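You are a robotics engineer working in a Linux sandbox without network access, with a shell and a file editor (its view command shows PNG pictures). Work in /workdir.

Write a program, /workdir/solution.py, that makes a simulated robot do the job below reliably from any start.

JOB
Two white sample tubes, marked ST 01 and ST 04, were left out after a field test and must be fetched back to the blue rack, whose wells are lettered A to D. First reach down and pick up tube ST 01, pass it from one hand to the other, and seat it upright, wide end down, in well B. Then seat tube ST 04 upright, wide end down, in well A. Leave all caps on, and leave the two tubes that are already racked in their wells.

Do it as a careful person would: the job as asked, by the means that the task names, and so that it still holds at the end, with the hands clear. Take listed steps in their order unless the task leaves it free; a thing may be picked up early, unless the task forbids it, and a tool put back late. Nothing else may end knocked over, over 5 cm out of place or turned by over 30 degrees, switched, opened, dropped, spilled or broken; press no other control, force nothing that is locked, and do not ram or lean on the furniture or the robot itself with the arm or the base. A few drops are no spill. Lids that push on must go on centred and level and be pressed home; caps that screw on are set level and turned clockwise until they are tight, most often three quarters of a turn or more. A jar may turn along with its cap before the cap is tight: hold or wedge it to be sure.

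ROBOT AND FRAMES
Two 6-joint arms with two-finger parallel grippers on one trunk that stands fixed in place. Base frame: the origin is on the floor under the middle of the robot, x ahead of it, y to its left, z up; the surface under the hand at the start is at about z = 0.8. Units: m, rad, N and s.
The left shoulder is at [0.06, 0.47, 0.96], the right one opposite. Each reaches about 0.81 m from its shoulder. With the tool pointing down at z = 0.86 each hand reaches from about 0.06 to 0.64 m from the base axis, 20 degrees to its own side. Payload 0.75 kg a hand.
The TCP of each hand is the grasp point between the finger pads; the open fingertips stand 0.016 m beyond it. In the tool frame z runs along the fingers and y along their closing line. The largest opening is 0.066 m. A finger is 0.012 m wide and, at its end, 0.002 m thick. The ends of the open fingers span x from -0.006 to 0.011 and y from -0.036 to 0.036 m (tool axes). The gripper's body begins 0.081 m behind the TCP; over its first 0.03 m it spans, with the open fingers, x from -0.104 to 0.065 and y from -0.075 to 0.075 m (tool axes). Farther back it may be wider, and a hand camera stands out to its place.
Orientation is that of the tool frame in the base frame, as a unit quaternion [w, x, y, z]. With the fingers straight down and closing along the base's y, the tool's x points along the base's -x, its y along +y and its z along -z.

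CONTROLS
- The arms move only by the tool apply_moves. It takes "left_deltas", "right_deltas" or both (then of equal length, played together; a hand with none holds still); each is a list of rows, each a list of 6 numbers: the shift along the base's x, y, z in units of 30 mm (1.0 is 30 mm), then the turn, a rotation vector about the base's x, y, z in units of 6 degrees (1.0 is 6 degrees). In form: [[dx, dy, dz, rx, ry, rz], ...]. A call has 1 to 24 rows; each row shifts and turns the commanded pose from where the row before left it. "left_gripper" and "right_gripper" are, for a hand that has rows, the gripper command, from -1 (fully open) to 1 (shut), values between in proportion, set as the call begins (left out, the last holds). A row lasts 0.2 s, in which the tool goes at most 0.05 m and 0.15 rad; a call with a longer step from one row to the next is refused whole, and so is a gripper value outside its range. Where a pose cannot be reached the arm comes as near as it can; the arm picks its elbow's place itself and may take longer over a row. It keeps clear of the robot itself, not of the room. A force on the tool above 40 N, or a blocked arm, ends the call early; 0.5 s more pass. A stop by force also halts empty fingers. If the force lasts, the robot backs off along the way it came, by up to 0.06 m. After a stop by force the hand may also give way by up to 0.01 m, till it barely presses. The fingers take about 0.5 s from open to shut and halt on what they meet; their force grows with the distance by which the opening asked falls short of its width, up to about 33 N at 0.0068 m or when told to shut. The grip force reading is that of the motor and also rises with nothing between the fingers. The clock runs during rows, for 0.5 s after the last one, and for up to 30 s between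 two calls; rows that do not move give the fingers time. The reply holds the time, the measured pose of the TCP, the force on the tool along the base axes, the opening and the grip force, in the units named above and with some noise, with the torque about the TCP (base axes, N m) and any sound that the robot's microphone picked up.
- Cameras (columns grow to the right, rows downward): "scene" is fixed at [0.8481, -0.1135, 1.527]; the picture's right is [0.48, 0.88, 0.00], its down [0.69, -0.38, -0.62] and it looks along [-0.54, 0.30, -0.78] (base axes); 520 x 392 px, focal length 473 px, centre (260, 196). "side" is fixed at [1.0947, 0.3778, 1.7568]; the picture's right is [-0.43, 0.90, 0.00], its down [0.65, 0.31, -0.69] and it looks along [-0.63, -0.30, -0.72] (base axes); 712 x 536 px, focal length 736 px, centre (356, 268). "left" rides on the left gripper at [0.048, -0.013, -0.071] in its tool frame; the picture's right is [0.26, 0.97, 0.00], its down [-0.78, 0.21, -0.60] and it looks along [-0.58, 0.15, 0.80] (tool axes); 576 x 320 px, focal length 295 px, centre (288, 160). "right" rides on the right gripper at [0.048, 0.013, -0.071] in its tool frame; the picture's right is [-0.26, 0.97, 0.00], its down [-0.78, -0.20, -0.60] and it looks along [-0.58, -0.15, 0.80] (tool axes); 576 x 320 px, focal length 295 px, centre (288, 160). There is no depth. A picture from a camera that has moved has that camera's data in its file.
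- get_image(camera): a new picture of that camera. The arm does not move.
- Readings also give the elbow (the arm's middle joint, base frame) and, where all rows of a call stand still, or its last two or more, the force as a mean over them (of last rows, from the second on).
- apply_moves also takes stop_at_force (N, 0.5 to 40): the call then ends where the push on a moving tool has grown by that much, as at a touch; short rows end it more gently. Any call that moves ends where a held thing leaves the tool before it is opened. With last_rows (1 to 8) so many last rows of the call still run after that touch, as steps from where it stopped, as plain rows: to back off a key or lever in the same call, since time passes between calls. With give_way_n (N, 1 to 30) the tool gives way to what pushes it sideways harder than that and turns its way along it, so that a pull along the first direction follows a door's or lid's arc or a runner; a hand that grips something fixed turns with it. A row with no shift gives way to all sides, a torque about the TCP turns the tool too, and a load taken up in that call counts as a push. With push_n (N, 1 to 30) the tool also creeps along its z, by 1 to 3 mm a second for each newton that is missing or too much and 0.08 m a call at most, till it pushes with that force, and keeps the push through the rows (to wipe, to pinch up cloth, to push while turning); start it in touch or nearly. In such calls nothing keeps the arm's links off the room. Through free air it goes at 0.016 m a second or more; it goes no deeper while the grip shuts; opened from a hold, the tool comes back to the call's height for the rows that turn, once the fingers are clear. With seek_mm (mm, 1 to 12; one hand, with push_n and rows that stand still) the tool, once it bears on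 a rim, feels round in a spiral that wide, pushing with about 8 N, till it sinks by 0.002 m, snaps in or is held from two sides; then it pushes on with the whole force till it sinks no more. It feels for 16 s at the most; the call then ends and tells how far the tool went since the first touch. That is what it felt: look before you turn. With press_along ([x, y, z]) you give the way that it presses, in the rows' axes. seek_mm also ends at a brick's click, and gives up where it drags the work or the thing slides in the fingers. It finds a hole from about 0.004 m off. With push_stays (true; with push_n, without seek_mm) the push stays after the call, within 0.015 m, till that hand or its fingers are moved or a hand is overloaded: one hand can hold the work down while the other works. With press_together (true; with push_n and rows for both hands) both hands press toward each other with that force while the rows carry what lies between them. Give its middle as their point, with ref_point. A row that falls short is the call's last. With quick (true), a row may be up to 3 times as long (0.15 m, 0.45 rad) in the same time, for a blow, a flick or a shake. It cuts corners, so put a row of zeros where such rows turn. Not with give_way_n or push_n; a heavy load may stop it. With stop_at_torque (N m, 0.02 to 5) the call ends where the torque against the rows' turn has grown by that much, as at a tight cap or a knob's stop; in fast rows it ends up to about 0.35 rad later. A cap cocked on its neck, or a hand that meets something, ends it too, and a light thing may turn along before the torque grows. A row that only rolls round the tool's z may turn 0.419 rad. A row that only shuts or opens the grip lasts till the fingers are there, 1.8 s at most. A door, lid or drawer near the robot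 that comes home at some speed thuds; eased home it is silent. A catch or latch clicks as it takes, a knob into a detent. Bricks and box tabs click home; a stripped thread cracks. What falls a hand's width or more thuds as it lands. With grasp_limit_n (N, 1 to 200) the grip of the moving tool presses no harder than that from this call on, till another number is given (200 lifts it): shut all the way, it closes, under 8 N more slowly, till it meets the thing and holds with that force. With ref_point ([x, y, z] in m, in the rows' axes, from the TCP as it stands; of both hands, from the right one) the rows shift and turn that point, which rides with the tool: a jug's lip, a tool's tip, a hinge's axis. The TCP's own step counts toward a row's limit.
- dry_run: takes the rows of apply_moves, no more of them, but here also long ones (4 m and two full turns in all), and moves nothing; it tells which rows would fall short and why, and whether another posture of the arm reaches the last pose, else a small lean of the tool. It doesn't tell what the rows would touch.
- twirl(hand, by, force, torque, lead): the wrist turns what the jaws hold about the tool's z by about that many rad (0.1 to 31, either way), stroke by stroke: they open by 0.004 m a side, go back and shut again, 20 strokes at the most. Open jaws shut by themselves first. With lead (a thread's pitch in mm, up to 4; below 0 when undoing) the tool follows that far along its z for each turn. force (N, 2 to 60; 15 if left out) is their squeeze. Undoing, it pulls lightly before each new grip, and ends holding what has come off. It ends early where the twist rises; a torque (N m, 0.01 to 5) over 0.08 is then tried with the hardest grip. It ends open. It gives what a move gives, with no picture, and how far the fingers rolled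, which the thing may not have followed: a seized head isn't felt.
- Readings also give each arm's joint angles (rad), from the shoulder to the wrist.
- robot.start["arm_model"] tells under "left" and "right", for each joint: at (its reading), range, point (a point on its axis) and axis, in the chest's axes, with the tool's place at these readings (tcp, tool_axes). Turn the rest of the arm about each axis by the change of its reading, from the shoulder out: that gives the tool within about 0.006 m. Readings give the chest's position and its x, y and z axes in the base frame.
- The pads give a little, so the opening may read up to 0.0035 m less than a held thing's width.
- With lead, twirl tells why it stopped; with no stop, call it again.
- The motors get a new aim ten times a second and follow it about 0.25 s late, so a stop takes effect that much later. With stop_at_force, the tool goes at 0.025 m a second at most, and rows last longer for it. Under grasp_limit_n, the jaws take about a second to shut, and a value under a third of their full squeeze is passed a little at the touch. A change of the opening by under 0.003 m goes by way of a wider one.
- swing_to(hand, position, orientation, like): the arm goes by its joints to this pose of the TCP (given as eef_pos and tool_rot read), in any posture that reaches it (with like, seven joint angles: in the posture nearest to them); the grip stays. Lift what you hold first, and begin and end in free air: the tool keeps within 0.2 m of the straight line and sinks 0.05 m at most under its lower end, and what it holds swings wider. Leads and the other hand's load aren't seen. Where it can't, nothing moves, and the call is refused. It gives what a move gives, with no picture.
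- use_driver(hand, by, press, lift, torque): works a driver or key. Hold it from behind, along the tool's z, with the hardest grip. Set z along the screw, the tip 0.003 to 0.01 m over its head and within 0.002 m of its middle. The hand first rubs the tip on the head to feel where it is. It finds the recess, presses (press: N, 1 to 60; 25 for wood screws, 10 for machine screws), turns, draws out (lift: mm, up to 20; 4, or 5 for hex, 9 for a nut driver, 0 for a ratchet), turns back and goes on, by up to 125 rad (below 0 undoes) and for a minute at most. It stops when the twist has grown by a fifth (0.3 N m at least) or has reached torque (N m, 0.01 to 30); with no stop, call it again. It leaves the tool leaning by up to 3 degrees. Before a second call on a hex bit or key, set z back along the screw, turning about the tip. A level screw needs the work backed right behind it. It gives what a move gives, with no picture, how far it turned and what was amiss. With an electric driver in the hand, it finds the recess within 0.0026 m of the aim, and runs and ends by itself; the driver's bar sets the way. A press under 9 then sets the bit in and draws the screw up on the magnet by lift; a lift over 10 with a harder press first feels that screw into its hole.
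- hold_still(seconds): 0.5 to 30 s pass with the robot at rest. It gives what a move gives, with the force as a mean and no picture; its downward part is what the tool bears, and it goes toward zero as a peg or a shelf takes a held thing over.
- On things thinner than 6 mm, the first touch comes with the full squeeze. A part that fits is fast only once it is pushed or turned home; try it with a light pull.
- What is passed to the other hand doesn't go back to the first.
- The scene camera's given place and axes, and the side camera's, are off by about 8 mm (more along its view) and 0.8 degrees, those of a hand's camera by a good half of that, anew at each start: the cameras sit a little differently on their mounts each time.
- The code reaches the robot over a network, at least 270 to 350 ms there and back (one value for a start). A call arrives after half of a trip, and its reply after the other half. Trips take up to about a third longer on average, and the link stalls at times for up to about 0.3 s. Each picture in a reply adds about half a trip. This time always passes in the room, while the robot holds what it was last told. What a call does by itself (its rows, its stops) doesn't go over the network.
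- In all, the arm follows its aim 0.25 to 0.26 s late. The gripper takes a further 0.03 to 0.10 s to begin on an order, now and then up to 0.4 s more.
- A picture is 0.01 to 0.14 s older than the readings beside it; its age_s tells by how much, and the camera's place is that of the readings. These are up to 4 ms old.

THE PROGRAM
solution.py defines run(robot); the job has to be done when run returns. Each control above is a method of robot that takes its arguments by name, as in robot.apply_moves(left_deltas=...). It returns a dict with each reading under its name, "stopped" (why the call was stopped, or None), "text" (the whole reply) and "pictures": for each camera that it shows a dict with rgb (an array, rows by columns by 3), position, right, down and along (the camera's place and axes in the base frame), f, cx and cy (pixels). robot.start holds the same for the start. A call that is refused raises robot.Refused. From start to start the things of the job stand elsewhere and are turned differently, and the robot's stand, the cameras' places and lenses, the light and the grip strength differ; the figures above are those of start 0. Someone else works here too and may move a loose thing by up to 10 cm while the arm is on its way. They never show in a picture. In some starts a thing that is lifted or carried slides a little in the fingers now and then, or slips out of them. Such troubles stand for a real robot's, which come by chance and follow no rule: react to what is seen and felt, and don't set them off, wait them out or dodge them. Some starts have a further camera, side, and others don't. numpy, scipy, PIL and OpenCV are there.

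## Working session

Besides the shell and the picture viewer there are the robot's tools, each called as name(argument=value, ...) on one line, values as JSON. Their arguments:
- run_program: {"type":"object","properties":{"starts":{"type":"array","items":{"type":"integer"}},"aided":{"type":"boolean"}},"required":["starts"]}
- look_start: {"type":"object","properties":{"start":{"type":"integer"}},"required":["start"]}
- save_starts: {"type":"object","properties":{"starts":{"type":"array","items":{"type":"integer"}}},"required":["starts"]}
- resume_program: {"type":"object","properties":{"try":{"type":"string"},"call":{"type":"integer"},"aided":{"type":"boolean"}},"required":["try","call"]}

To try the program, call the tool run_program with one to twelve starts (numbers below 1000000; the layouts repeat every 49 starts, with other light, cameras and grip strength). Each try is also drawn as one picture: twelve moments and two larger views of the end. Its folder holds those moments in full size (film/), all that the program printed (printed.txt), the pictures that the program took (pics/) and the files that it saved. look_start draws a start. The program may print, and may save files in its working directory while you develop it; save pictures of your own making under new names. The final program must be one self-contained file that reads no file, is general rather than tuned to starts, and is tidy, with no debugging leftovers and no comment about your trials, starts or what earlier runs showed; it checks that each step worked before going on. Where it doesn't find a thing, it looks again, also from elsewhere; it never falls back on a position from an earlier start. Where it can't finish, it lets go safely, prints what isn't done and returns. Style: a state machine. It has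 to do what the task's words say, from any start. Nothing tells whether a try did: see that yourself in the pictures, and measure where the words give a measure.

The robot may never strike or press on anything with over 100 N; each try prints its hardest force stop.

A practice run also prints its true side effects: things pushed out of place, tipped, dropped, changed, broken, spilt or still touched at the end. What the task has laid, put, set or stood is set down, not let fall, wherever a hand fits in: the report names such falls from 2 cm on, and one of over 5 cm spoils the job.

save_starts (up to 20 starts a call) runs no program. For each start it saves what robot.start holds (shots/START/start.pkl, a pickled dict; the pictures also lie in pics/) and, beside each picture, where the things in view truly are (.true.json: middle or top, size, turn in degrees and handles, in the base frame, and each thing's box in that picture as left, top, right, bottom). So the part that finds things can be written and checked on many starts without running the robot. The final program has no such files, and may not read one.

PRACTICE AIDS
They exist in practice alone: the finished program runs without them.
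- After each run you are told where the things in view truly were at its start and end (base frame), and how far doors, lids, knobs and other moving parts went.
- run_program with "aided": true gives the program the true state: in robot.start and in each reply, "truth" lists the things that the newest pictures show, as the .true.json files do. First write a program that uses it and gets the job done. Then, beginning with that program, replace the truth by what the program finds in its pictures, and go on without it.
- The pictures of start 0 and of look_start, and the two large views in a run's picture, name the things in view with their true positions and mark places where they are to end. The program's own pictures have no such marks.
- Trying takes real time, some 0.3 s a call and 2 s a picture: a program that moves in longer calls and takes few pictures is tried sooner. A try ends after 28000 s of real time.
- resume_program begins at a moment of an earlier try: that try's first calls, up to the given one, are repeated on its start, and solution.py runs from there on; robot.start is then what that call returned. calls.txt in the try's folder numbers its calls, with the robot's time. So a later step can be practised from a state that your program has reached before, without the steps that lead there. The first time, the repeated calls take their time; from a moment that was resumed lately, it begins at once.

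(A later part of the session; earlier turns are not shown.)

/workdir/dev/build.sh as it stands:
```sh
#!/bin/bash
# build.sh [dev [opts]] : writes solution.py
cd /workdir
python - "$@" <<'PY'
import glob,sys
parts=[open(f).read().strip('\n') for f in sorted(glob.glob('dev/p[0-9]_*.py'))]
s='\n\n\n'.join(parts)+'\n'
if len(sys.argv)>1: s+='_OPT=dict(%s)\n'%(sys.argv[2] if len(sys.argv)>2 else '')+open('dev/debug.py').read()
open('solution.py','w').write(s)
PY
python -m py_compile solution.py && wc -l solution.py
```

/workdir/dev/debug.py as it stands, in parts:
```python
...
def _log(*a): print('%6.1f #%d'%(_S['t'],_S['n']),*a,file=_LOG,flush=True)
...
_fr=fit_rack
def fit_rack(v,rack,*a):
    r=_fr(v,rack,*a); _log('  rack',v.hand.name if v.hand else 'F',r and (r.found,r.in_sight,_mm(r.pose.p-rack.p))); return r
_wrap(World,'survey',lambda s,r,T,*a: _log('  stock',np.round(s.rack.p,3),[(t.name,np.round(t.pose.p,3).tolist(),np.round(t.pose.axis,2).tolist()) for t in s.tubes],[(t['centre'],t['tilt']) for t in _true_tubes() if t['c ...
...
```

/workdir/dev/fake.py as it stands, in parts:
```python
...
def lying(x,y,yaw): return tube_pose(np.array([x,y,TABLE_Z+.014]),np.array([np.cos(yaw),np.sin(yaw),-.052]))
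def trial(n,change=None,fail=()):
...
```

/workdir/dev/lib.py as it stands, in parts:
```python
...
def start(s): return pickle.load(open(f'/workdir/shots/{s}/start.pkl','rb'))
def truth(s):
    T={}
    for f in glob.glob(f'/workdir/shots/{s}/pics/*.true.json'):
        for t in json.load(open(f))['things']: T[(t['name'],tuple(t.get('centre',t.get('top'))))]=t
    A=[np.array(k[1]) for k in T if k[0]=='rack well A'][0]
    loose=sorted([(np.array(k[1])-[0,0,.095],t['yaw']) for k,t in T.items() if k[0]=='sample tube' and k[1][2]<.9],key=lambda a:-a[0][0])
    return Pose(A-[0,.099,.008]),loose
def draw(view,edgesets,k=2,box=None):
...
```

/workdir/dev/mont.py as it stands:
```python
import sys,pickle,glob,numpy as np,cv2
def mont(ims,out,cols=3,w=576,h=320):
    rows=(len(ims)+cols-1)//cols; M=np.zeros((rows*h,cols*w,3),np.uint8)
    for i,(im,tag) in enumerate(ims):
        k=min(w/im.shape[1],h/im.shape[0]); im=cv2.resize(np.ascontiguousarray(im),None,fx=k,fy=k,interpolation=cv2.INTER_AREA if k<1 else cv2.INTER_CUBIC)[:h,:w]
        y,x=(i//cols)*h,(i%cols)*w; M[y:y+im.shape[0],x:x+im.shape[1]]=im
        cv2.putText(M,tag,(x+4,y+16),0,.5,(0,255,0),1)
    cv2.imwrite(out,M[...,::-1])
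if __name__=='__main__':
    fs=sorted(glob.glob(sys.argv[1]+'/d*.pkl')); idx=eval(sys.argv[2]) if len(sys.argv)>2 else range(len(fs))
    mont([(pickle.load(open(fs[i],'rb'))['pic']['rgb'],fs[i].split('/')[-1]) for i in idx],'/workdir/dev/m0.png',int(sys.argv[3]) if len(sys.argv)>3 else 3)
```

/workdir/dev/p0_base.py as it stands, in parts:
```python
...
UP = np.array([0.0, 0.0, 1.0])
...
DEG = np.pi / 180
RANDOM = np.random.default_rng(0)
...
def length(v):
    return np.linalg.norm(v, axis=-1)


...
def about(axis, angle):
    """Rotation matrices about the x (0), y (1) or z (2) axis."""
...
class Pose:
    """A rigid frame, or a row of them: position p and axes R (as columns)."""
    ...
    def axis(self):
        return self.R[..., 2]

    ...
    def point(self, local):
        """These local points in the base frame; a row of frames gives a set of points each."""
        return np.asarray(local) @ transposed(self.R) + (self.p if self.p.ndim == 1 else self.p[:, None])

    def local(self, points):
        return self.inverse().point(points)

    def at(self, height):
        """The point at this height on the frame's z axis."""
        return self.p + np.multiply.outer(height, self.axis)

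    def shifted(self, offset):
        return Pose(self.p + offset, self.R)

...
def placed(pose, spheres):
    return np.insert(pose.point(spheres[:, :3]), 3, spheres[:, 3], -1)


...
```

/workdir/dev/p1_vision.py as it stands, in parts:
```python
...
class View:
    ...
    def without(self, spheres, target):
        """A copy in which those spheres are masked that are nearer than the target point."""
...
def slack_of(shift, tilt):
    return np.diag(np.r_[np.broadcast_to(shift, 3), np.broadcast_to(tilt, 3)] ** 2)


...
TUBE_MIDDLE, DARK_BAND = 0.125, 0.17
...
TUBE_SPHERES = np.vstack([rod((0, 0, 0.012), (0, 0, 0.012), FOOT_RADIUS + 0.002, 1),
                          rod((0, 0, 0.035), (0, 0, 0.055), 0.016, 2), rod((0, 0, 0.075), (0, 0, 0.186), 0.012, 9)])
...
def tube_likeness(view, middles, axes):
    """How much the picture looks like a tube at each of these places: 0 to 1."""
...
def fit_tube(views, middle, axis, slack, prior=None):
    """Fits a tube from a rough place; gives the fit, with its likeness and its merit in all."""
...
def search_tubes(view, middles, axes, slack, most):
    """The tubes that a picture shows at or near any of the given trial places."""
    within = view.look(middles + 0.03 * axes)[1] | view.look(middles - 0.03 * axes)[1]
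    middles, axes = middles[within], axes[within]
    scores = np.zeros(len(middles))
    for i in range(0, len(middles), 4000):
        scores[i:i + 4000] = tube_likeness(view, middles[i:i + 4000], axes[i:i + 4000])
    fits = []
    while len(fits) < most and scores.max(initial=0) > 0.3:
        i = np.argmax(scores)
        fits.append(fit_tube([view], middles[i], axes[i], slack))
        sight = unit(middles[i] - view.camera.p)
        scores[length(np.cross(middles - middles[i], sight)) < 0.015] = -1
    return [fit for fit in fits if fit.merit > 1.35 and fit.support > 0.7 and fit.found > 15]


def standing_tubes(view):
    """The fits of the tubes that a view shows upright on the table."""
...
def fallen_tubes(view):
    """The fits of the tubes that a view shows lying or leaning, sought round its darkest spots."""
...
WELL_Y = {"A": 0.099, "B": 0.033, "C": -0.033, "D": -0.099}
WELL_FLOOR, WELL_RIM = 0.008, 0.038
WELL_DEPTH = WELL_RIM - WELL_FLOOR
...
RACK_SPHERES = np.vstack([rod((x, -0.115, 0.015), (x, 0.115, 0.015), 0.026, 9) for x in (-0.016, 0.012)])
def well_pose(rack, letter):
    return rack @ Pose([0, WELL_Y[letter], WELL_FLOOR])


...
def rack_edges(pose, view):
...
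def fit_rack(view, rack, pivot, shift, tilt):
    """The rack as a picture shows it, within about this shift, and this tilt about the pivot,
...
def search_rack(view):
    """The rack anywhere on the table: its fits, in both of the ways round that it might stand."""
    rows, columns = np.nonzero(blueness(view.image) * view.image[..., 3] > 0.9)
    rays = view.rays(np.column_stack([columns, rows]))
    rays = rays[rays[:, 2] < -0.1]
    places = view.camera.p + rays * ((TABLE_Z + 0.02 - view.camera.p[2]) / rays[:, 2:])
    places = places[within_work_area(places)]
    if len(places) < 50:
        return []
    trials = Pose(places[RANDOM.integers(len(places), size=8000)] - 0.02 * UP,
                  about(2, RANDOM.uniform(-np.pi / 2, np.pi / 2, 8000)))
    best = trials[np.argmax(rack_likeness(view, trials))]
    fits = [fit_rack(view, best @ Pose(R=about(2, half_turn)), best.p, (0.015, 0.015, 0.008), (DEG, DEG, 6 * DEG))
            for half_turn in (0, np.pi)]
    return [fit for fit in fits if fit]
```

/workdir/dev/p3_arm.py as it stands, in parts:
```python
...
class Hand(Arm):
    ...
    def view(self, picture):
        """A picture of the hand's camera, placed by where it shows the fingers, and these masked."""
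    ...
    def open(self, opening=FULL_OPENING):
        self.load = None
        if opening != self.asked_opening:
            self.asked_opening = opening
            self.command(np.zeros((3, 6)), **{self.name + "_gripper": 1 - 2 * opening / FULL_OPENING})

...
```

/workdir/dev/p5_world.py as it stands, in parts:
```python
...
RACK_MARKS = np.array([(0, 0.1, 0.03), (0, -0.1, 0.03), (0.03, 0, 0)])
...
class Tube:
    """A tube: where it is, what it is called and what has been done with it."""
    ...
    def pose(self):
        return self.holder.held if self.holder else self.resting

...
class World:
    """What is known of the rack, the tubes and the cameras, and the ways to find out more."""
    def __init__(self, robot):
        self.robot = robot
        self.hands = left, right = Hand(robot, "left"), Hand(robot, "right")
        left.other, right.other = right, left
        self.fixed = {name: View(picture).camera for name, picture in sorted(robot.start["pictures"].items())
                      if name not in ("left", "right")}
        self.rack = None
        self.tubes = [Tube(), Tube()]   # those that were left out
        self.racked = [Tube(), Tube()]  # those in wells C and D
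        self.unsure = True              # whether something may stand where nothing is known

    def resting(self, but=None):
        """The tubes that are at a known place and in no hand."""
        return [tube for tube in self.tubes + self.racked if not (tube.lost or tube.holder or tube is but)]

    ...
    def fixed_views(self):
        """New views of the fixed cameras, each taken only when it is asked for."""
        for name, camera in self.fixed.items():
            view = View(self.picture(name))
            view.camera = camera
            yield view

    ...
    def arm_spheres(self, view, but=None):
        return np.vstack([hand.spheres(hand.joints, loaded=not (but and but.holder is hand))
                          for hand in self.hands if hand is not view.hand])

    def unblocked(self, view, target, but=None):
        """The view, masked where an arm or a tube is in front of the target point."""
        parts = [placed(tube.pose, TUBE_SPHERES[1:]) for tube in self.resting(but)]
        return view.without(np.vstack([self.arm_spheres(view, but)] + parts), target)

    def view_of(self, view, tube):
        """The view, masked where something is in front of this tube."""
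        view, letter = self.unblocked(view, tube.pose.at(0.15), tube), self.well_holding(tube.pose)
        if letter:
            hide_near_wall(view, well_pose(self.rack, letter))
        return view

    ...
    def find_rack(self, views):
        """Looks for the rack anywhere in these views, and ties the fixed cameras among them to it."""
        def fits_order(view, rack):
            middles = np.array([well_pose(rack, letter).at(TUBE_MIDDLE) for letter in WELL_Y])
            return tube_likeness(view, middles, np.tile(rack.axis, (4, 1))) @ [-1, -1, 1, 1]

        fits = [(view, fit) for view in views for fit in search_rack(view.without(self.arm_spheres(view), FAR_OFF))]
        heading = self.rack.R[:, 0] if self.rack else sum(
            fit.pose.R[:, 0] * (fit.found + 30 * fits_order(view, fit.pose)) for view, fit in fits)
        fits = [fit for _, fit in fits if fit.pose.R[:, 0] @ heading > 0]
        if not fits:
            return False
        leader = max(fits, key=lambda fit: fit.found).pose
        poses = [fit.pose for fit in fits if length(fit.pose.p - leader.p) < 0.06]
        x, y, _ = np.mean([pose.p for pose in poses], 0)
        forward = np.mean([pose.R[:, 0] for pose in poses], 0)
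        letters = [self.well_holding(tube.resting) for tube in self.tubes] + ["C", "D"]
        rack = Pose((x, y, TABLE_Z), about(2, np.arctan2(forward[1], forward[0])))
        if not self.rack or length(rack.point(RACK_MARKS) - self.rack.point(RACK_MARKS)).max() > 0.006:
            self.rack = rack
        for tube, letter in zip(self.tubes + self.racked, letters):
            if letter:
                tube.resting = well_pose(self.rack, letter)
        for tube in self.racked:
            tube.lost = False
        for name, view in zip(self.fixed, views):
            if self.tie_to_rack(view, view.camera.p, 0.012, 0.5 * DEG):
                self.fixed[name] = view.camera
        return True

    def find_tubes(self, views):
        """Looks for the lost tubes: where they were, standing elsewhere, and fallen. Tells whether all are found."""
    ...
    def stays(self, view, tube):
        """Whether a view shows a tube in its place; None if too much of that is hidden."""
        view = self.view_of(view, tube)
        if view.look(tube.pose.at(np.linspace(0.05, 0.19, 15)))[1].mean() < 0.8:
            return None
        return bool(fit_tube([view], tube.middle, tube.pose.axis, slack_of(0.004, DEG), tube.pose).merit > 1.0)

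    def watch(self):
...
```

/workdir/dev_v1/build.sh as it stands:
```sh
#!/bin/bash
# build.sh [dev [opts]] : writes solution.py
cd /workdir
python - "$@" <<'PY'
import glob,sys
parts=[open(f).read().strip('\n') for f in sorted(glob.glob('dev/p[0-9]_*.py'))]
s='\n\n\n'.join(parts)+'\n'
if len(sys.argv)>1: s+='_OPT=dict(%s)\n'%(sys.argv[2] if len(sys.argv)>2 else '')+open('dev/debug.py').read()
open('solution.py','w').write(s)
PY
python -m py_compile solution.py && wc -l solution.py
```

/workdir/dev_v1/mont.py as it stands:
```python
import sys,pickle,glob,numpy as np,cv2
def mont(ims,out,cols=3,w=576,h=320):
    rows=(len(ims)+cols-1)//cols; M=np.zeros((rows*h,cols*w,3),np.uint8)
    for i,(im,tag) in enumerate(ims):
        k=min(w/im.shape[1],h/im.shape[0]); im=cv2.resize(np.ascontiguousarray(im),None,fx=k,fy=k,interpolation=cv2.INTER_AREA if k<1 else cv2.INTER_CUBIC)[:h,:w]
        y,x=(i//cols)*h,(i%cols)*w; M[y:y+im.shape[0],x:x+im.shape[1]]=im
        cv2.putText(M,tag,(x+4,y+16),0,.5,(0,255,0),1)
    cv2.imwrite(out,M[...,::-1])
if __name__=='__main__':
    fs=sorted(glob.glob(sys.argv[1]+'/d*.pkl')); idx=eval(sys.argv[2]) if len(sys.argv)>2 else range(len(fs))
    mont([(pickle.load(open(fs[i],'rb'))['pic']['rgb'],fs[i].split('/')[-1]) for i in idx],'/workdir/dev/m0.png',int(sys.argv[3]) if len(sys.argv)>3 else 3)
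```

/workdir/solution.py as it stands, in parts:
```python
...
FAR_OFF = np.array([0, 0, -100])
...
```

```bash
cd /workdir/dev; cat > t24.py <<'EOF'
from fake import *
rng=np.random.default_rng(int(sys.argv[2]))
def moved(w):
    while True:
        k=rng.integers(3); a=rng.uniform(0,2*np.pi); d=rng.uniform(.05,.1)*np.array([np.cos(a),np.sin(a),0])
        rack=w.rack.shifted(d*(k==2)); ps=[t.resting.shifted(d*(k==i)) for i,t in enumerate(w.tubes)]
        if k==2: rack=rack@Pose(R=about(2,rng.normal()*10*DEG))
        l=[rack.local(p.p) for p in ps]
        if length(ps[0].p-ps[1].p)>.05 and all(abs(q[0]+.004)>.065 or abs(q[1])>.158 for q in l): break
    w.rack=rack
    for t,p in zip(w.tubes,ps): t.resting=p
    return 'mv%d %s %s r%s'%(k,np.round(ps[0].p[:2],2),np.round(ps[1].p[:2],2),np.round(rack.p[:2],2))
def fallen(w):
    while True:
        k=rng.integers(2); p=lying(rng.uniform(.25,.65),rng.uniform(-.2,.35),rng.uniform(-np.pi,np.pi)); s=placed(p,TUBE_SPHERES)
        o=np.vstack([placed(w.rack,RACK_SPHERES),placed(w.tubes[1-k].pose,TUBE_SPHERES)])
        if (cdist(s[:,:3],o[:,:3])-o[:,3]-s[:,3:]).min()>0: break
    w.tubes[k].resting=p; return 'fl%d %s yaw %.0f'%(k,np.round(p.at(.125)[:2],2),np.arctan2(*p.axis[1::-1])/DEG)
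for i in range(int(sys.argv[3])):
    n=int(rng.integers(49)); m=sys.argv[1]
    if m=='m': trial(n,moved)
    if m=='l': trial(n,fallen)
    if m=='f': trial(n,fail=['grasp','graspH','in','grasp','in'])
EOF
F='s/ q3 [-0-9]* q4 [-0-9]*//g; s/ obs az[-0-9]* el[-0-9]* d[.0-9]*//g; s/ z[01]\.[0-9]*//g; s/ rows [0-9]* w[0-9]*//'
(timeout 560 python t24.py m 1 50 > f0.txt 2>&1 &) ; timeout 280 python t24.py l 1 20 > f1.txt 2>&1; timeout 200 python t24.py f 1 10 >> f1.txt 2>&1; cat f0.txt f1.txt | sed "$F" | cut -c1-330
```

```text
23 mv1 [0.5  0.31] [0.38 0.17] r[ 0.53 -0.06] 6s dq 0.10 fs0 near 65 21 l h156 p29 c83 | r h84 p15 c32 | S c23 st0.55 | l h126 p36 c111 | S c40 st0.54 
40 mv2 [0.55 0.3 ] [0.44 0.12] r[ 0.56 -0.05] 5s dq 0.09 fs0 near 33 17 l h157 p22 c119 | r h84 p15 c33 | S c17 st0.54 | l h127 p22 c98 | S c36 st0.55 
12 mv1 [0.64 0.21] [0.39 0.1 ] r[ 0.53 -0.12] 6s dq 0.11 fs0 near 41 21 l h157 p22 c126 | r h84 p22 c28 | S c23 st0.53 | l h126 p29 c111 | S c37 st0.55 
42 mv2 [0.54 0.29] [0.36 0.16] r[ 0.52 -0.08] 5s dq 0.09 fs0 near 56 21 l h157 p22 c91 | r h84 p22 c27 | S c23 st0.55 | l h126 p36 c111 | S c40 st0.55 
6 mv0 [0.49 0.29] [0.42 0.05] r[ 0.58 -0.12] 5s dq 0.10 fs0 near 42 19 l h157 p22 c128 | r h84 p15 c33 | S c19 st0.50 | l h128 p8 c73 | S c34 st0.56 
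18 mv1 [0.62 0.34] [0.42 0.29] r[ 0.53 -0.06] 6s dq 0.11 fs0 near 50 21 l h157 p15 c64 | r h84 p15 c34 | S c23 st0.55 | l h126 p36 c111 | S c40 st0.54 
0 mv2 [0.52 0.24] [0.44 0.08] r[ 0.52 -0.19] 5s dq 0.10 fs0 near 48 21 l h157 p22 c121 | r h84 p22 c28 | S c25 st0.53 | l h128 p8 c73 | S c31 st0.56 
47 mv2 [0.55 0.17] [0.34 0.09] r[ 0.66 -0.13] 4s dq 0.10 fs0 near 60 21 l h157 p22 c93 | r h84 p15 c34 | S c24 st0.55 | l h128 p8 c73 | S c30 st0.56 
7 mv1 [0.62 0.2 ] [ 0.46 -0.01] r[ 0.53 -0.12] 6s dq 0.11 fs0 near 16 12 l h99 p22 c70 | r h157 p15 c17 | S c12 st0.45 | l h127 p22 c71 | S c38 st0.55 
30 mv2 [0.63 0.16] [0.42 0.08] r[ 0.66 -0.1 ] 5s dq 0.12 fs0 near 54 12 l h157 p15 c89 | r h99 p15 c22 | S c12 st0.59 | l h148 p8 c93 | S c23 st0.59 
44 mv1 [0.5  0.31] [0.25 0.07] r[ 0.53 -0.06] 7s dq 0.09 fs0 near 46 21 l h156 p29 c141 | r h84 p15 c32 | S c21 st0.52 | l h126 p36 c111 | S c40 st0.54 
3 mv0 [0.57 0.24] [0.32 0.09] r[ 0.53 -0.12] 7s dq 0.11 fs0 near 39 21 l h157 p22 c128 | r h84 p22 c28 | S c23 st0.53 | l h126 p36 c111 | S c35 st0.55 
29 mv1 [0.57 0.23] [0.31 0.13] r[ 0.58 -0.16] 6s dq 0.10 fs0 near 51 21 l h157 p22 c128 | r h84 p22 c28 | S c24 st0.55 | l h128 p8 c73 | S c25 st0.56 
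24 mv0 [0.54 0.23] [0.34 0.11] r[ 0.53 -0.06] 7s dq 0.10 fs0 near 48 21 l h157 p22 c112 | r h84 p15 c33 | S c21 st0.52 | l h126 p29 c111 | S c40 st0.54 
7 mv2 [0.62 0.2 ] [0.45 0.07] r[ 0.57 -0.03] 6s dq 0.11 fs0 near 9 4 l h99 p22 c70 | r h157 p22 c16 | S c4 st0.54 | l h127 p22 c98 | S c36 st0.55 
38 mv1 [0.54 0.35] [0.51 0.12] r[ 0.58 -0.06] 5s dq 0.11 fs0 near 44 21 l h157 p22 c128 | r h84 p15 c33 | S c21 st0.55 | l h127 p22 c98 | S c35 st0.55 
3 mv2 [0.58 0.15] [0.32 0.09] r[ 0.47 -0.1 ] 8s dq 0.11 fs0 near 40 21 l h157 p22 c123 | r h84 p15 c33 | S c23 st0.48 | l h126 p36 c111 | S c41 st0.53 
42 mv2 [0.54 0.29] [0.36 0.16] r[ 0.57 -0.16] 6s dq 0.12 fs0 near 63 21 l h157 p22 c91 | r h84 p22 c28 | S c24 st0.54 | l h127 p22 c98 | S c26 st0.55 
31 mv1 [0.49 0.28] [0.22 0.07] r[ 0.53 -0.12] 6s dq 0.11 fs0 near 54 21 l h156 p29 c141 | r h84 p15 c33 | S c23 st0.52 | l h127 p22 c98 | S c38 st0.55 
10 mv2 [0.5  0.23] [0.34 0.08] r[ 0.58 -0.1 ] 5s dq 0.11 fs0 near 46 21 l h157 p22 c120 | r h84 p15 c34 | S c23 st0.55 | l h126 p29 c111 | S c26 st0.54 
47 mv2 [0.55 0.17] [0.34 0.09] r[ 0.54 -0.14] 5s dq 0.11 fs0 near 49 21 l h157 p22 c93 | r h84 p22 c28 | S c25 st0.53 | l h126 p29 c111 | S c39 st0.55 
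20 mv2 [0.54 0.16] [0.44 0.07] r[ 0.5  -0.17] 5s dq 0.11 fs0 near 41 21 l h157 p22 c57 | r h84 p22 c27 | S c25 st0.51 | l h127 p22 c98 | S c40 st0.56 
43 mv0 [0.59 0.12] [0.36 0.04] r[ 0.53 -0.12] 6s dq 0.11 fs0 near 31 19 l h157 p15 c113 | r h84 p15 c34 | S c19 st0.47 | l h127 p22 c98 | S c38 st0.55 
37 mv2 [0.6  0.17] [0.38 0.05] r[ 0.62 -0.06] 4s dq 0.11 fs0 near 40 15 l h157 p15 c115 | r h84 p15 c34 | S c15 st0.54 | l h127 p22 c98 | S c35 st0.56 
1 mv2 [0.58 0.16] [0.36 0.08] r[ 0.56 -0.05] 6s dq 0.10 fs0 near 33 17 l h157 p22 c98 | r h84 p15 c33 | S c17 st0.53 | l h126 p29 c111 | S c37 st0.55 
31 mv0 [0.44 0.31] [0.27 0.14] r[ 0.53 -0.12] 6s dq 0.10 fs0 near 57 21 l h157 p22 c128 | r h84 p22 c28 | S c24 st0.54 | l h126 p29 c111 | S c37 st0.55 
17 mv1 [0.5  0.17] [0.3 0.1] r[ 0.53 -0.12] 5s dq 0.09 fs0 near 49 21 l h157 p22 c78 | r h84 p22 c28 | S c23 st0.53 | l h127 p22 c98 | S c38 st0.55 
24 mv1 [0.5  0.31] [0.25 0.15] r[ 0.53 -0.06] 7s dq 0.09 fs0 near 62 21 l h156 p29 c141 | r h84 p15 c32 | S c23 st0.55 | l h126 p36 c111 | S c40 st0.54 
15 mv1 [0.58 0.12] [ 0.33 -0.01] r[ 0.53 -0.12] 5s dq 0.11 fs0 near 46 21 r h158 p8 c53 | l h83 p29 c21 | S c33 st0.57 | l h127 p22 c98 | S c38 st0.55 
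47 mv1 [0.55 0.17] [0.37 0.18] r[ 0.58 -0.12] 6s dq 0.10 fs0 near 46 21 l h157 p22 c128 | r h84 p15 c33 | S c23 st0.55 | l h128 p8 c73 | S c34 st0.56 
3 mv0 [0.58 0.2 ] [0.32 0.09] r[ 0.53 -0.12] 6s dq 0.11 fs0 near 46 21 l h157 p22 c128 | r h84 p22 c28 | S c23 st0.53 | l h126 p36 c111 | S c35 st0.55 
43 mv0 [0.57 0.09] [0.36 0.04] r[ 0.53 -0.12] 6s dq 0.11 fs0 near 31 19 l h157 p15 c80 | r h84 p15 c34 | S c19 st0.47 | l h127 p22 c98 | S c38 st0.55 
37 mv0 [0.55 0.22] [0.38 0.05] r[ 0.58 -0.12] 5s dq 0.11 fs0 near 37 21 l h157 p22 c128 | r h84 p15 c33 | S c21 st0.51 | l h128 p8 c73 | S c34 st0.56 
23 mv1 [0.5  0.31] [0.24 0.21] r[ 0.53 -0.06] 6s dq 0.11 fs0 near 71 21 l h156 p29 c125 | r h84 p15 c32 | S c23 st0.55 | l h126 p36 c111 | S c40 st0.54 
22 mv2 [0.56 0.17] [0.43 0.12] r[ 0.52 -0.18] 6s dq 0.11 fs0 near 49 21 l h158 p8 c51 | r h84 p22 c28 | S c26 st0.54 | l h127 p22 c98 | S c36 st0.56 
28 mv1 [0.68 0.24] [0.49 0.23] r[ 0.58 -0.06] 6s dq 0.09 fs0 near 58 21 l h157 p22 c84 | r h84 p15 c33 | S c21 st0.55 | l h126 p29 c111 | S c34 st0.55 
19 mv0 [0.48 0.28] [0.35 0.11] r[ 0.53 -0.16] 6s dq 0.11 fs0 near 51 21 l h156 p29 c126 | r h84 p22 c28 | S c25 st0.54 | l h128 p8 c73 | S c36 st0.56 
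45 mv1 [0.56 0.22] [0.5  0.17] r[ 0.53 -0.06] 6s dq 0.10 fs0 near 27 21 l h157 p22 c40 | r h84 p15 c34 | S c23 st0.55 | l h127 p22 c98 | S c40 st0.55 
7 mv2 [0.62 0.2 ] [0.45 0.07] r[ 0.54 -0.19] 4s dq 0.10 fs0 near 50 21 l h157 p15 c98 | r h84 p22 c29 | S c25 st0.52 | l h128 p8 c73 | S c26 st0.55 
48 mv2 [0.59 0.29] [0.36 0.15] r[ 0.48 -0.12] 6s dq 0.10 fs0 near 55 21 l h157 p22 c128 | r h84 p15 c34 | S c23 st0.54 | l h127 p22 c98 | S c38 st0.55 
27 mv0 [0.64 0.42] [0.4  0.17] r[ 0.53 -0.06] 6s dq 0.10 fs0 near 56 21 l h157 p22 c128 | r h84 p15 c33 | S c23 st0.55 | l h126 p36 c111 | S c40 st0.54 
13 mv2 [0.57 0.13] [0.35 0.02] r[ 0.51 -0.03] 6s dq 0.11 fs0 near 2 3 l h99 p22 c52 | r h158 p8 c18 | S c3 st0.47 | l h127 p22 c98 | S c40 st0.48 
44 mv0 [0.57 0.29] [0.3  0.14] r[ 0.53 -0.06] 5s dq 0.11 fs0 near 54 21 l h157 p22 c128 | r h84 p22 c28 | S c23 st0.55 | l h126 p36 c111 | S c40 st0.54 
35 mv0 [0.55 0.12] [0.33 0.08] r[ 0.53 -0.12] 5s dq 0.11 fs0 near 46 21 l h157 p22 c81 | r h84 p22 c28 | S c23 st0.51 | l h126 p29 c111 | S c37 st0.55 
23 fl0 [0.42 0.26] yaw -33 8s dq 0.12 fs1 near 41 21 l h131 p30 c6 | r h157 p22 c128 | l h83 p29 c22 | S c36 st0.56 | l h126 p36 c111 | S c40 st0.54 
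15 fl1 [0.26 0.21] yaw 14 6s dq 0.11 fs1 near 119 21 l h157 p15 c115 | r h84 p22 c26 | S c24 st0.54 | l h130 p20 c6 | l h127 p22 c98 | S c38 st0.55 
26 fl0 [0.3  0.02] yaw -107 7s dq 0.10 fs1 near 13 21 r h130 p20 c6 | r h157 p22 c117 | l h84 p15 c33 | S c23 st0.58 | l h126 p29 c111 | S c37 st0.55 
24 fl0 [0.63 0.2 ] yaw 15 4s dq 0.00 fs23 near 9000 9000  ['Could not choose the next tube and the hand for it: ST 01 is out of reach', 'Not done: ST 01 is not seated in well B.', 'Not done: ST 04 is not seated in well A.', 'Not done: ST 01 has not been passed from hand to hand.']
48 fl1 [0.31 0.33] yaw 6 7s dq 0.11 fs1 near 108 21 l h157 p22 c128 | r h84 p22 c28 | S c24 st0.54 | l h130 p20 c6 | l h127 p22 c98 | S c38 st0.55 
13 fl0 [0.5  0.23] yaw 41 8s dq 0.10 fs1 near 29 17 l h130 p20 c6 | l h156 p29 c120 | r h84 p15 c32 | S c17 st0.46 | l h127 p22 c98 | S c38 st0.55 
5 fl1 [0.27 0.09] yaw -15 6s dq 0.09 fs1 near 88 21 l h157 p15 c115 | r h84 p15 c34 | S c23 st0.55 | l h130 p20 c6 | l h128 p8 c73 | S c34 st0.56 
44 fl0 [0.51 0.27] yaw 33 8s dq 0.11 fs1 near 42 21 l h130 p20 c6 | r h157 p22 c128 | l h83 p29 c23 | S c36 st0.56 | l h126 p36 c111 | S c40 st0.54 
3 fl1 [0.59 0.08] yaw 4 9s dq 0.08 fs23 near 34 21 l h157 p22 c109 | r h84 p22 c28 | S c24 st0.54 ['Could not choose the next tube and the hand for it: ST 04 is out of reach', 'Not done: ST 04 is not seated in well A.']
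12 fl1 [0.31 0.25] yaw 66 8s dq 0.10 fs1 near 125 21 l h157 p22 c128 | r h84 p22 c28 | S c24 st0.54 | l h130 p20 c5 | l h127 p22 c98 | S c38 st0.55 
36 fl1 [0.33 0.24] yaw -111 11s dq 0.10 fs1 near 89 21 l h157 p22 c128 | r h84 p22 c28 | S c24 st0.54 | l h130 p20 c6 | l h127 p22 c98 | S c38 st0.55 
38 fl0 [0.59 0.27] yaw 136 7s dq 0.10 fs1 near 46 21 l h130 p20 c6 | r h157 p22 c128 | l h84 p15 c33 | S c24 st0.55 | l h126 p29 c111 | S c34 st0.55 
3 fl0 [ 0.36 -0.2 ] yaw 52 9s dq 0.11 fs1 near 54 21 r h130 p20 c6 | r h157 p22 c128 | l h84 p22 c28 | S c25 st0.56 | l h126 p36 c111 | S c35 st0.55 
23 fl1 [0.51 0.24] yaw 167 8s dq 0.11 fs1 near 32 21 l h156 p29 c128 | r h84 p15 c32 | S c23 st0.55 | l h130 p20 c6 | l h127 p22 c98 | S c40 st0.55 
43 fl0 [0.44 0.29] yaw -28 8s dq 0.10 fs1 near 41 21 l h130 p20 c6 | r h157 p22 c128 | l h83 p29 c23 | S c35 st0.58 | l h127 p22 c98 | S c38 st0.55 
28 fl1 [0.26 0.17] yaw 151 7s dq 0.09 fs1 near 63 21 l h157 p15 c115 | r h84 p15 c34 | S c21 st0.55 | l h129 p10 c5 | l h127 p22 c98 | S c35 st0.55 
46 fl1 [0.33 0.26] yaw -157 6s dq 0.09 fs1 near 86 21 l h157 p22 c101 | r h84 p15 c33 | S c23 st0.55 | l h130 p20 c6 | l h128 p8 c73 | S c34 st0.56 
37 fl1 [0.32 0.01] yaw -66 5s dq 0.11 fs1 near 49 21 l h157 p15 c115 | r h84 p15 c34 | S c23 st0.55 | r h130 p20 c5 | l h128 p8 c73 | S c34 st0.56 
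40 fl0 [0.32 0.02] yaw -178 6s dq 0.11 fs1 near 50 21 r h130 p20 c5 | l h157 p22 c60 | r h84 p15 c34 | S c23 st0.55 | l h127 p15 c85 | S c33 st0.56 
33 fl1 [ 0.42 -0.14] yaw 48 5s dq 0.11 fs1 near 41 21 l h157 p22 c128 | r h84 p22 c28 | S c22 st0.57 | r h129 p10 c5 | l h127 p22 c98 | S c35 st0.55 
23  11s dq 0.11 fs5 near 48 21 l h157 p22 c125 | r h84 p15 c33 | S c23 st0.55 | l h127 p22 c98 | S c36 st0.51 
25  10s dq 0.12 fs5 near 49 21 l h157 p22 c124 | r h84 p15 c33 | S c23 st0.55 | l h128 p8 c73 | S c25 st0.52 
37  12s dq 0.12 fs5 near 58 15 l h157 p15 c115 | r h84 p15 c34 | S c15 st0.49 | l h126 p29 c111 | S c31 st0.56 
46  13s dq 0.17 fs5 near 30 21 l h157 p15 c95 | r h84 p15 c34 | S c23 st0.55 | l h128 p8 c73 | S c25 st0.52 
1  12s dq 0.11 fs5 near 67 19 l h157 p22 c128 | r h84 p15 c33 | S c19 st0.47 | l h127 p22 c98 | S c33 st0.53 
7  13s dq 0.14 fs5 near 39 17 l h157 p15 c68 | r h84 p15 c34 | S c17 st0.46 | l h128 p8 c73 | S c32 st0.51 
40  11s dq 0.13 fs5 near 53 21 l h157 p15 c86 | r h84 p22 c28 | S c23 st0.54 | l h128 p8 c73 | S c25 st0.52 
46  11s dq 0.11 fs5 near 52 21 l h157 p15 c95 | r h84 p15 c34 | S c23 st0.55 | l h128 p8 c73 | S c25 st0.52 
12  11s dq 0.12 fs5 near 41 21 l h158 p8 c103 | r h84 p22 c26 | S c23 st0.52 | l h127 p22 c98 | S c33 st0.53 
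15  10s dq 0.11 fs5 near 57 21 r h158 p8 c62 | l h84 p22 c26 | S c26 st0.55 | l h127 p15 c85 | S c39 st0.55 
```

```bash
cd /workdir/dev; cat > t25.py <<'EOF'
import os; os.environ['OMP_NUM_THREADS']='1'; os.environ['OPENBLAS_NUM_THREADS']='1'
from lib import *
cv2.setNumThreads(1)
class Still:
    class Refused(Exception): pass
    def __init__(s,n,noside):
        s.start=start(n)
        if noside: s.start['pictures'].pop('side',None)
    def get_image(s,camera): return s.start
if __name__=='__main__':
  noside=int(sys.argv[1]); out=[]
  for n in range(60):
    r=Still(n,noside); w=World(r); rack,loose=truth(n); views=list(w.fixed_views()); T=time.time()
    ok=w.find_rack(views)
    if not ok: print(n,'no rack'); continue
    w.tubes=[Tube(),Tube()]
    fits=[fit for view in views for fit in standing_tubes(view.without(w.arm_spheres(view),FAR_OFF))]
    ok=w.find_tubes(views); off=w.rack.p-rack.p
    errs=[round(1000*min(length(t.pose.p-off-p) for p,_ in loose)) if not t.lost else None for t in w.tubes]
    tp=[p+off for p,_ in loose]+[t.pose.p for t in w.racked]
    fp=[round(f.merit,2) for f in fits if min(length((f.pose.p-p)[:2]) for p in tp)>.035]
    ff=[(round(f.merit,2),np.round(f.pose.at(.125),2).tolist(),round(f.pose.axis[2],2)) for view in views for f in fallen_tubes(w.unblocked(view,FAR_OFF))]
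    st=[];mv=[]
    for t in w.resting():
        for v in views:
            vv=w.view_of(v,t)
            if w.stays(v,t) is None: continue
            st.append(fit_tube([vv],t.middle,t.pose.axis,slack_of(.004,DEG),t.pose).merit)
            if t in w.tubes:
                for k in range(3):
                    a=RANDOM.uniform(0,7); d=RANDOM.uniform(.02,.1); p=t.pose.shifted(d*np.array([np.cos(a),np.sin(a),0]))
                    mv.append((fit_tube([vv],p.at(.125),p.axis,slack_of(.004,DEG),p).merit,d))
    out.append((st,mv))
    if not ok or max(e or 0 for e in errs)>8 or fp or ff or length(off)>.02 or abs(w.rack.R[1,0])>.03: print(n,len(views),'off',np.round(off[:2]*1000),'yaw %.1f'%(np.arcsin(w.rack.R[1,0])/DEG),errs,'fp',fp,'fallen',ff,flush=True)
  st=np.concatenate([o[0] for o in out]); mv=np.array([m for o in out for m in o[1]])
  print('stay',len(st),np.round(np.sort(st)[:12],2),'moved',len(mv),np.round(mv[np.argsort(-mv[:,0])[:14]],2).tolist())
EOF
(timeout 570 python t25.py 1 > f0.txt 2>&1 &) ; timeout 570 python t25.py 0 > f1.txt 2>&1; cat f0.txt f1.txt | sed 's/np.float64//g' | cut -c1-330
```

```text
8 1 off [ 18. -11.] yaw 0.4 [4, 3] fp [] fallen []
10 1 off [-13.   1.] yaw 1.1 [9, 6] fp [] fallen []
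13 1 off [-2. 80.] yaw 0.9 [61, 66] fp [(1.89), (1.74), (1.73)] fallen []
14 1 off [-0. 78.] yaw 0.5 [64, 67] fp [(1.89), (1.84), (1.77)] fallen []
15 1 off [  3. -26.] yaw -0.2 [2, 1] fp [] fallen []
16 1 off [19. 17.] yaw 0.4 [4, 5] fp [] fallen []
18 1 off [-21. -10.] yaw 0.5 [4, 3] fp [] fallen []
26 1 off [-4. 20.] yaw -0.3 [1, 3] fp [] fallen []
34 1 off [-2. 27.] yaw -0.5 [5, 2] fp [] fallen []
stay 238 [0.01 0.38 1.32 1.45 1.48 1.53 1.54 1.57 1.6  1.6  1.6  1.61] moved 360 [[1.93, 0.03], [1.91, 0.02], [1.87, 0.02], [1.87, 0.03], [1.85, 0.02], [1.84, 0.02], [1.84, 0.02], [1.78, 0.03], [1.76, 0.02], [1.74, 0.02], [1.03, 0.09], [0.97, 0.03], [0.91, 0.03], [0.9, 0.04]]
28 2 off [-0. 31.] yaw -0.1 [1, 0] fp [] fallen []
stay 469 [0.87 0.98 1.28 1.32 1.39 1.45 1.46 1.48 1.49 1.5  1.5  1.5 ] moved 714 [[1.98, 0.02], [1.96, 0.02], [1.94, 0.02], [1.93, 0.03], [1.92, 0.03], [1.92, 0.02], [1.91, 0.02], [1.9, 0.04], [1.89, 0.03], [1.88, 0.02], [1.86, 0.02], [1.85, 0.02], [1.81, 0.03], [1.79, 0.03]]
```

```bash
cd /workdir/dev; cat > t26.py <<'EOF'
from t25 import *
ims=[]
for n in (13,14):
    r=Still(n,1); w=World(r); views=list(w.fixed_views()); v=views[0].without(w.arm_spheres(views[0]),FAR_OFF)
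    fits=search_rack(v); print(list(start(n)['pictures']),[(f.found,f.in_sight,np.round(f.pose.p,3),np.round(f.pose.R[0,0])) for f in fits],truth(n)[0].p)
    ims.append((draw(v,[rack_edges(fits[0].pose,v)],2),str(n)))
mont(ims,'m0.png',2,750,560)
EOF
python t26.py
```

```text
['scene', 'right', 'left', 'side'] [(92, 110, array([ 0.532, -0.101,  0.796]), np.float64(1.0)), (74, 106, array([ 0.532, -0.101,  0.796]), np.float64(-1.0))] [ 0.534 -0.115  0.8  ]
['scene', 'right', 'left', 'side'] [(93, 121, array([ 0.532, -0.102,  0.782]), np.float64(1.0)), (84, 118, array([ 0.531, -0.102,  0.782]), np.float64(-1.0))] [ 0.534 -0.115  0.8  ]
```

View /workdir/dev/m0.png

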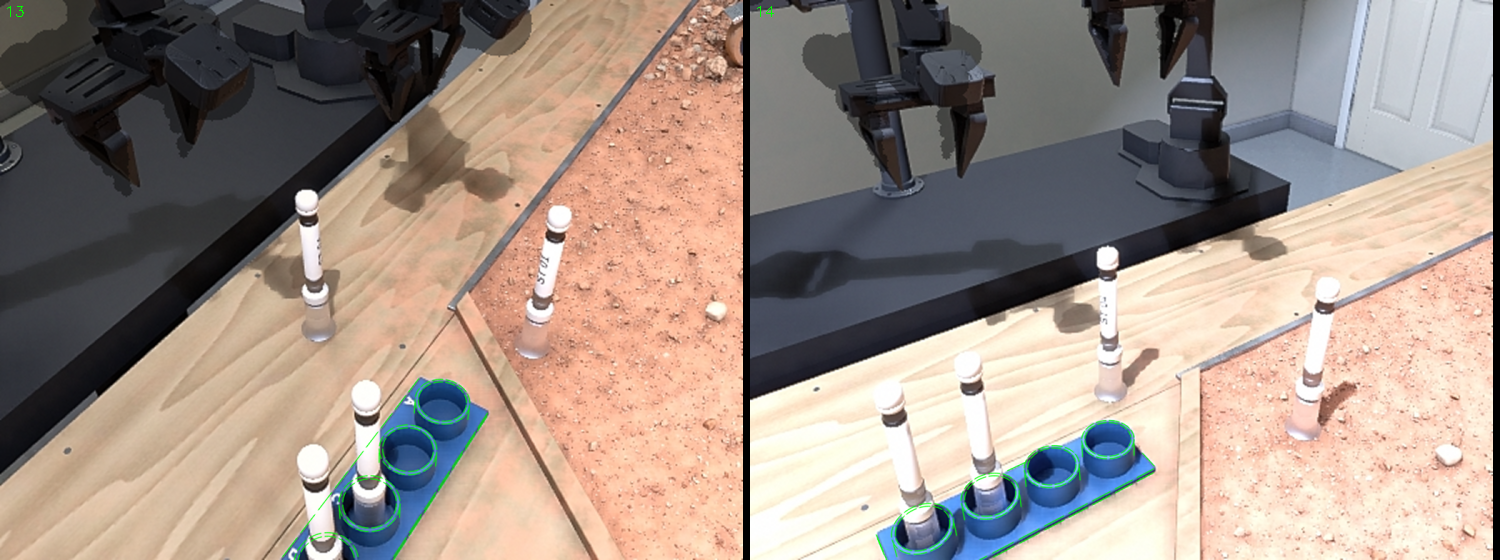

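```bash
cd /workdir/dev; cat > ed.py <<'EOF'
def sub(f,a,b,n=1):
    s=open(f).read(); assert s.count(a)>=1,(f,a)
    if n==1: assert s.count(a)==1,(f,a,s.count(a))
    open(f,'w').write(s.replace(a,b))
EOF
python - <<'EOF'
from ed import sub
sub('p1_vision.py','''its fits, in both of the ways round that it might stand."""''','''its fits, each way round and a well farther either way, with their merits."""''')
sub('p1_vision.py','''    fits = [fit_rack(view, best @ Pose(R=about(2, half_turn)), best.p, (0.015, 0.015, 0.008), (DEG, DEG, 6 * DEG))
            for half_turn in (0, np.pi)]
    return [fit for fit in fits if fit]
''','''    fits = []
    for half_turn, along in itertools.product((0, np.pi), (-0.066, 0, 0.066)):
        trial = best @ Pose((0, along, 0), about(2, half_turn))
        fit = fit_rack(view, trial, trial.p, (0.015, 0.015, 0.008), (DEG, DEG, 6 * DEG))
        if fit:
            middles = np.array([well_pose(fit.pose, letter).at(TUBE_MIDDLE) for letter in OCCUPIED])
            fit.merit = fit.found * fit.support + 40 * tube_likeness(view, middles, np.tile(UP, (2, 1))).sum()
            fits.append(fit)
    return fits
''')
sub('p1_vision.py','''WELL_FLOOR, WELL_RIM = ''','''OCCUPIED = ["C", "D"]
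WELL_FLOOR, WELL_RIM = ''')
s=open('p5_world.py').read()
a=s.index('        def fits_order'); b=s.index('        x, y, _ = np.mean')
s=s[:a]+'''        found = [search_rack(view.without(self.arm_spheres(view), FAR_OFF)) for view in views]
        leaders = [max(fits, key=lambda fit: fit.merit + 500 * bool(self.rack and fit.pose.R[:, 0] @ self.rack.R[:, 0] > 0))
                   for fits in found if fits]
        if not leaders:
            return False
        best = max(leaders, key=lambda fit: fit.merit).pose
        poses = [fit.pose for fit in leaders if length(fit.pose.point(RACK_MARKS) - best.point(RACK_MARKS)).max() < 0.06]
'''+s[b:]
s=s.replace('+ ["C", "D"]','+ OCCUPIED').replace("# those in wells C and D","# those in the occupied wells")
s=s.replace('''        return bool(fit_tube([view], tube.middle, tube.pose.axis, slack_of(0.004, DEG), tube.pose).merit > 1.0)
''','''        fit = fit_tube([view], tube.middle, tube.pose.axis, slack_of(0.004, DEG), tube.pose)
        return bool(fit.merit > 1.1 and length(fit.pose.at(TUBE_MIDDLE) - tube.middle) < 0.012)
''')
open('p5_world.py','w').write(s)
sub('t25.py',"st.append(fit_tube([vv],t.middle,t.pose.axis,slack_of(.004,DEG),t.pose).merit)","f=fit_tube([vv],t.middle,t.pose.axis,slack_of(.004,DEG),t.pose); st.append((f.merit,1000*length(f.pose.at(.125)-t.middle),n))")
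sub('t25.py',"mv.append((fit_tube([vv],p.at(.125),p.axis,slack_of(.004,DEG),p).merit,d))","f=fit_tube([vv],p.at(.125),p.axis,slack_of(.004,DEG),p); mv.append((f.merit*(length(f.pose.p-p.p)<.012),d))")
sub('t25.py',"np.round(np.sort(st)[:12],2)","np.round(st[np.argsort(st[:,0])[:6]],2).tolist(),np.round(st[np.argsort(-st[:,1])[:6]],1).tolist()")
sub('t25.py',"[:14]","[:8]")
sub('t25.py',"length(off)>.02","length(off)>.035")
EOF
(timeout 570 python t25.py 1 > f0.txt 2>&1 &) ; timeout 570 python t25.py 0 > f1.txt 2>&1; cat f0.txt f1.txt | sed 's/np.float64//g' | cut -c1-430
```

```text
10 1 off [-13.   0.] yaw 1.1 [6, 9] fp [] fallen []
stay 238 [[1.32, 1.79, 34.0], [1.45, 0.75, 2.0], [1.48, 2.62, 50.0], [1.53, 0.39, 18.0], [1.54, 2.81, 41.0], [1.57, 2.11, 43.0]] [[1.8, 3.3, 40.0], [1.8, 3.2, 14.0], [1.9, 3.1, 40.0], [1.7, 3.0, 53.0], [1.8, 2.9, 10.0], [1.8, 2.9, 14.0]] moved 360 [[1.3, 0.07], [1.04, 0.03], [0.97, 0.04], [0.93, 0.08], [0.9, 0.09], [0.89, 0.08], [0.88, 0.05], [0.84, 0.05]]
```

```bash
cd /workdir/dev; python - <<'EOF'
s=open('p5_world.py').read()
a=s.index('        found = [search_rack'); b=s.index('        if not leaders')
s=s[:a]+'''        leaders = []
        for view in views:
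            fits = [fit for fit in search_rack(view.without(self.arm_spheres(view), FAR_OFF))
                    if not self.rack or fit.pose.R[:, 0] @ self.rack.R[:, 0] > 0]
            leaders += sorted(fits, key=lambda fit: fit.merit)[-1:]
'''+s[b:]
s=s.replace('''        best = max(leaders, key=lambda fit: fit.merit).pose
        poses = [fit.pose for fit in leaders if length(fit.pose.point(RACK_MARKS) - best.point(RACK_MARKS)).max() < 0.06]
''','''        marks = max(leaders, key=lambda fit: fit.merit).pose.point(RACK_MARKS)
        poses = [fit.pose for fit in leaders if length(fit.pose.point(RACK_MARKS) - marks).max() < 0.06]
''')
open('p5_world.py','w').write(s)
from ed import sub
sub('debug.py',"r=_fr(v,rack,*a); _log(","r=_fr(v,rack,*a); np.size(a[1])>1 and a[1][0]>.01 or _log(")
EOF
(timeout 1500 python t25.py 0 > f1.txt 2>&1 &); ./build.sh dev
```

```text
1996 solution.py
```

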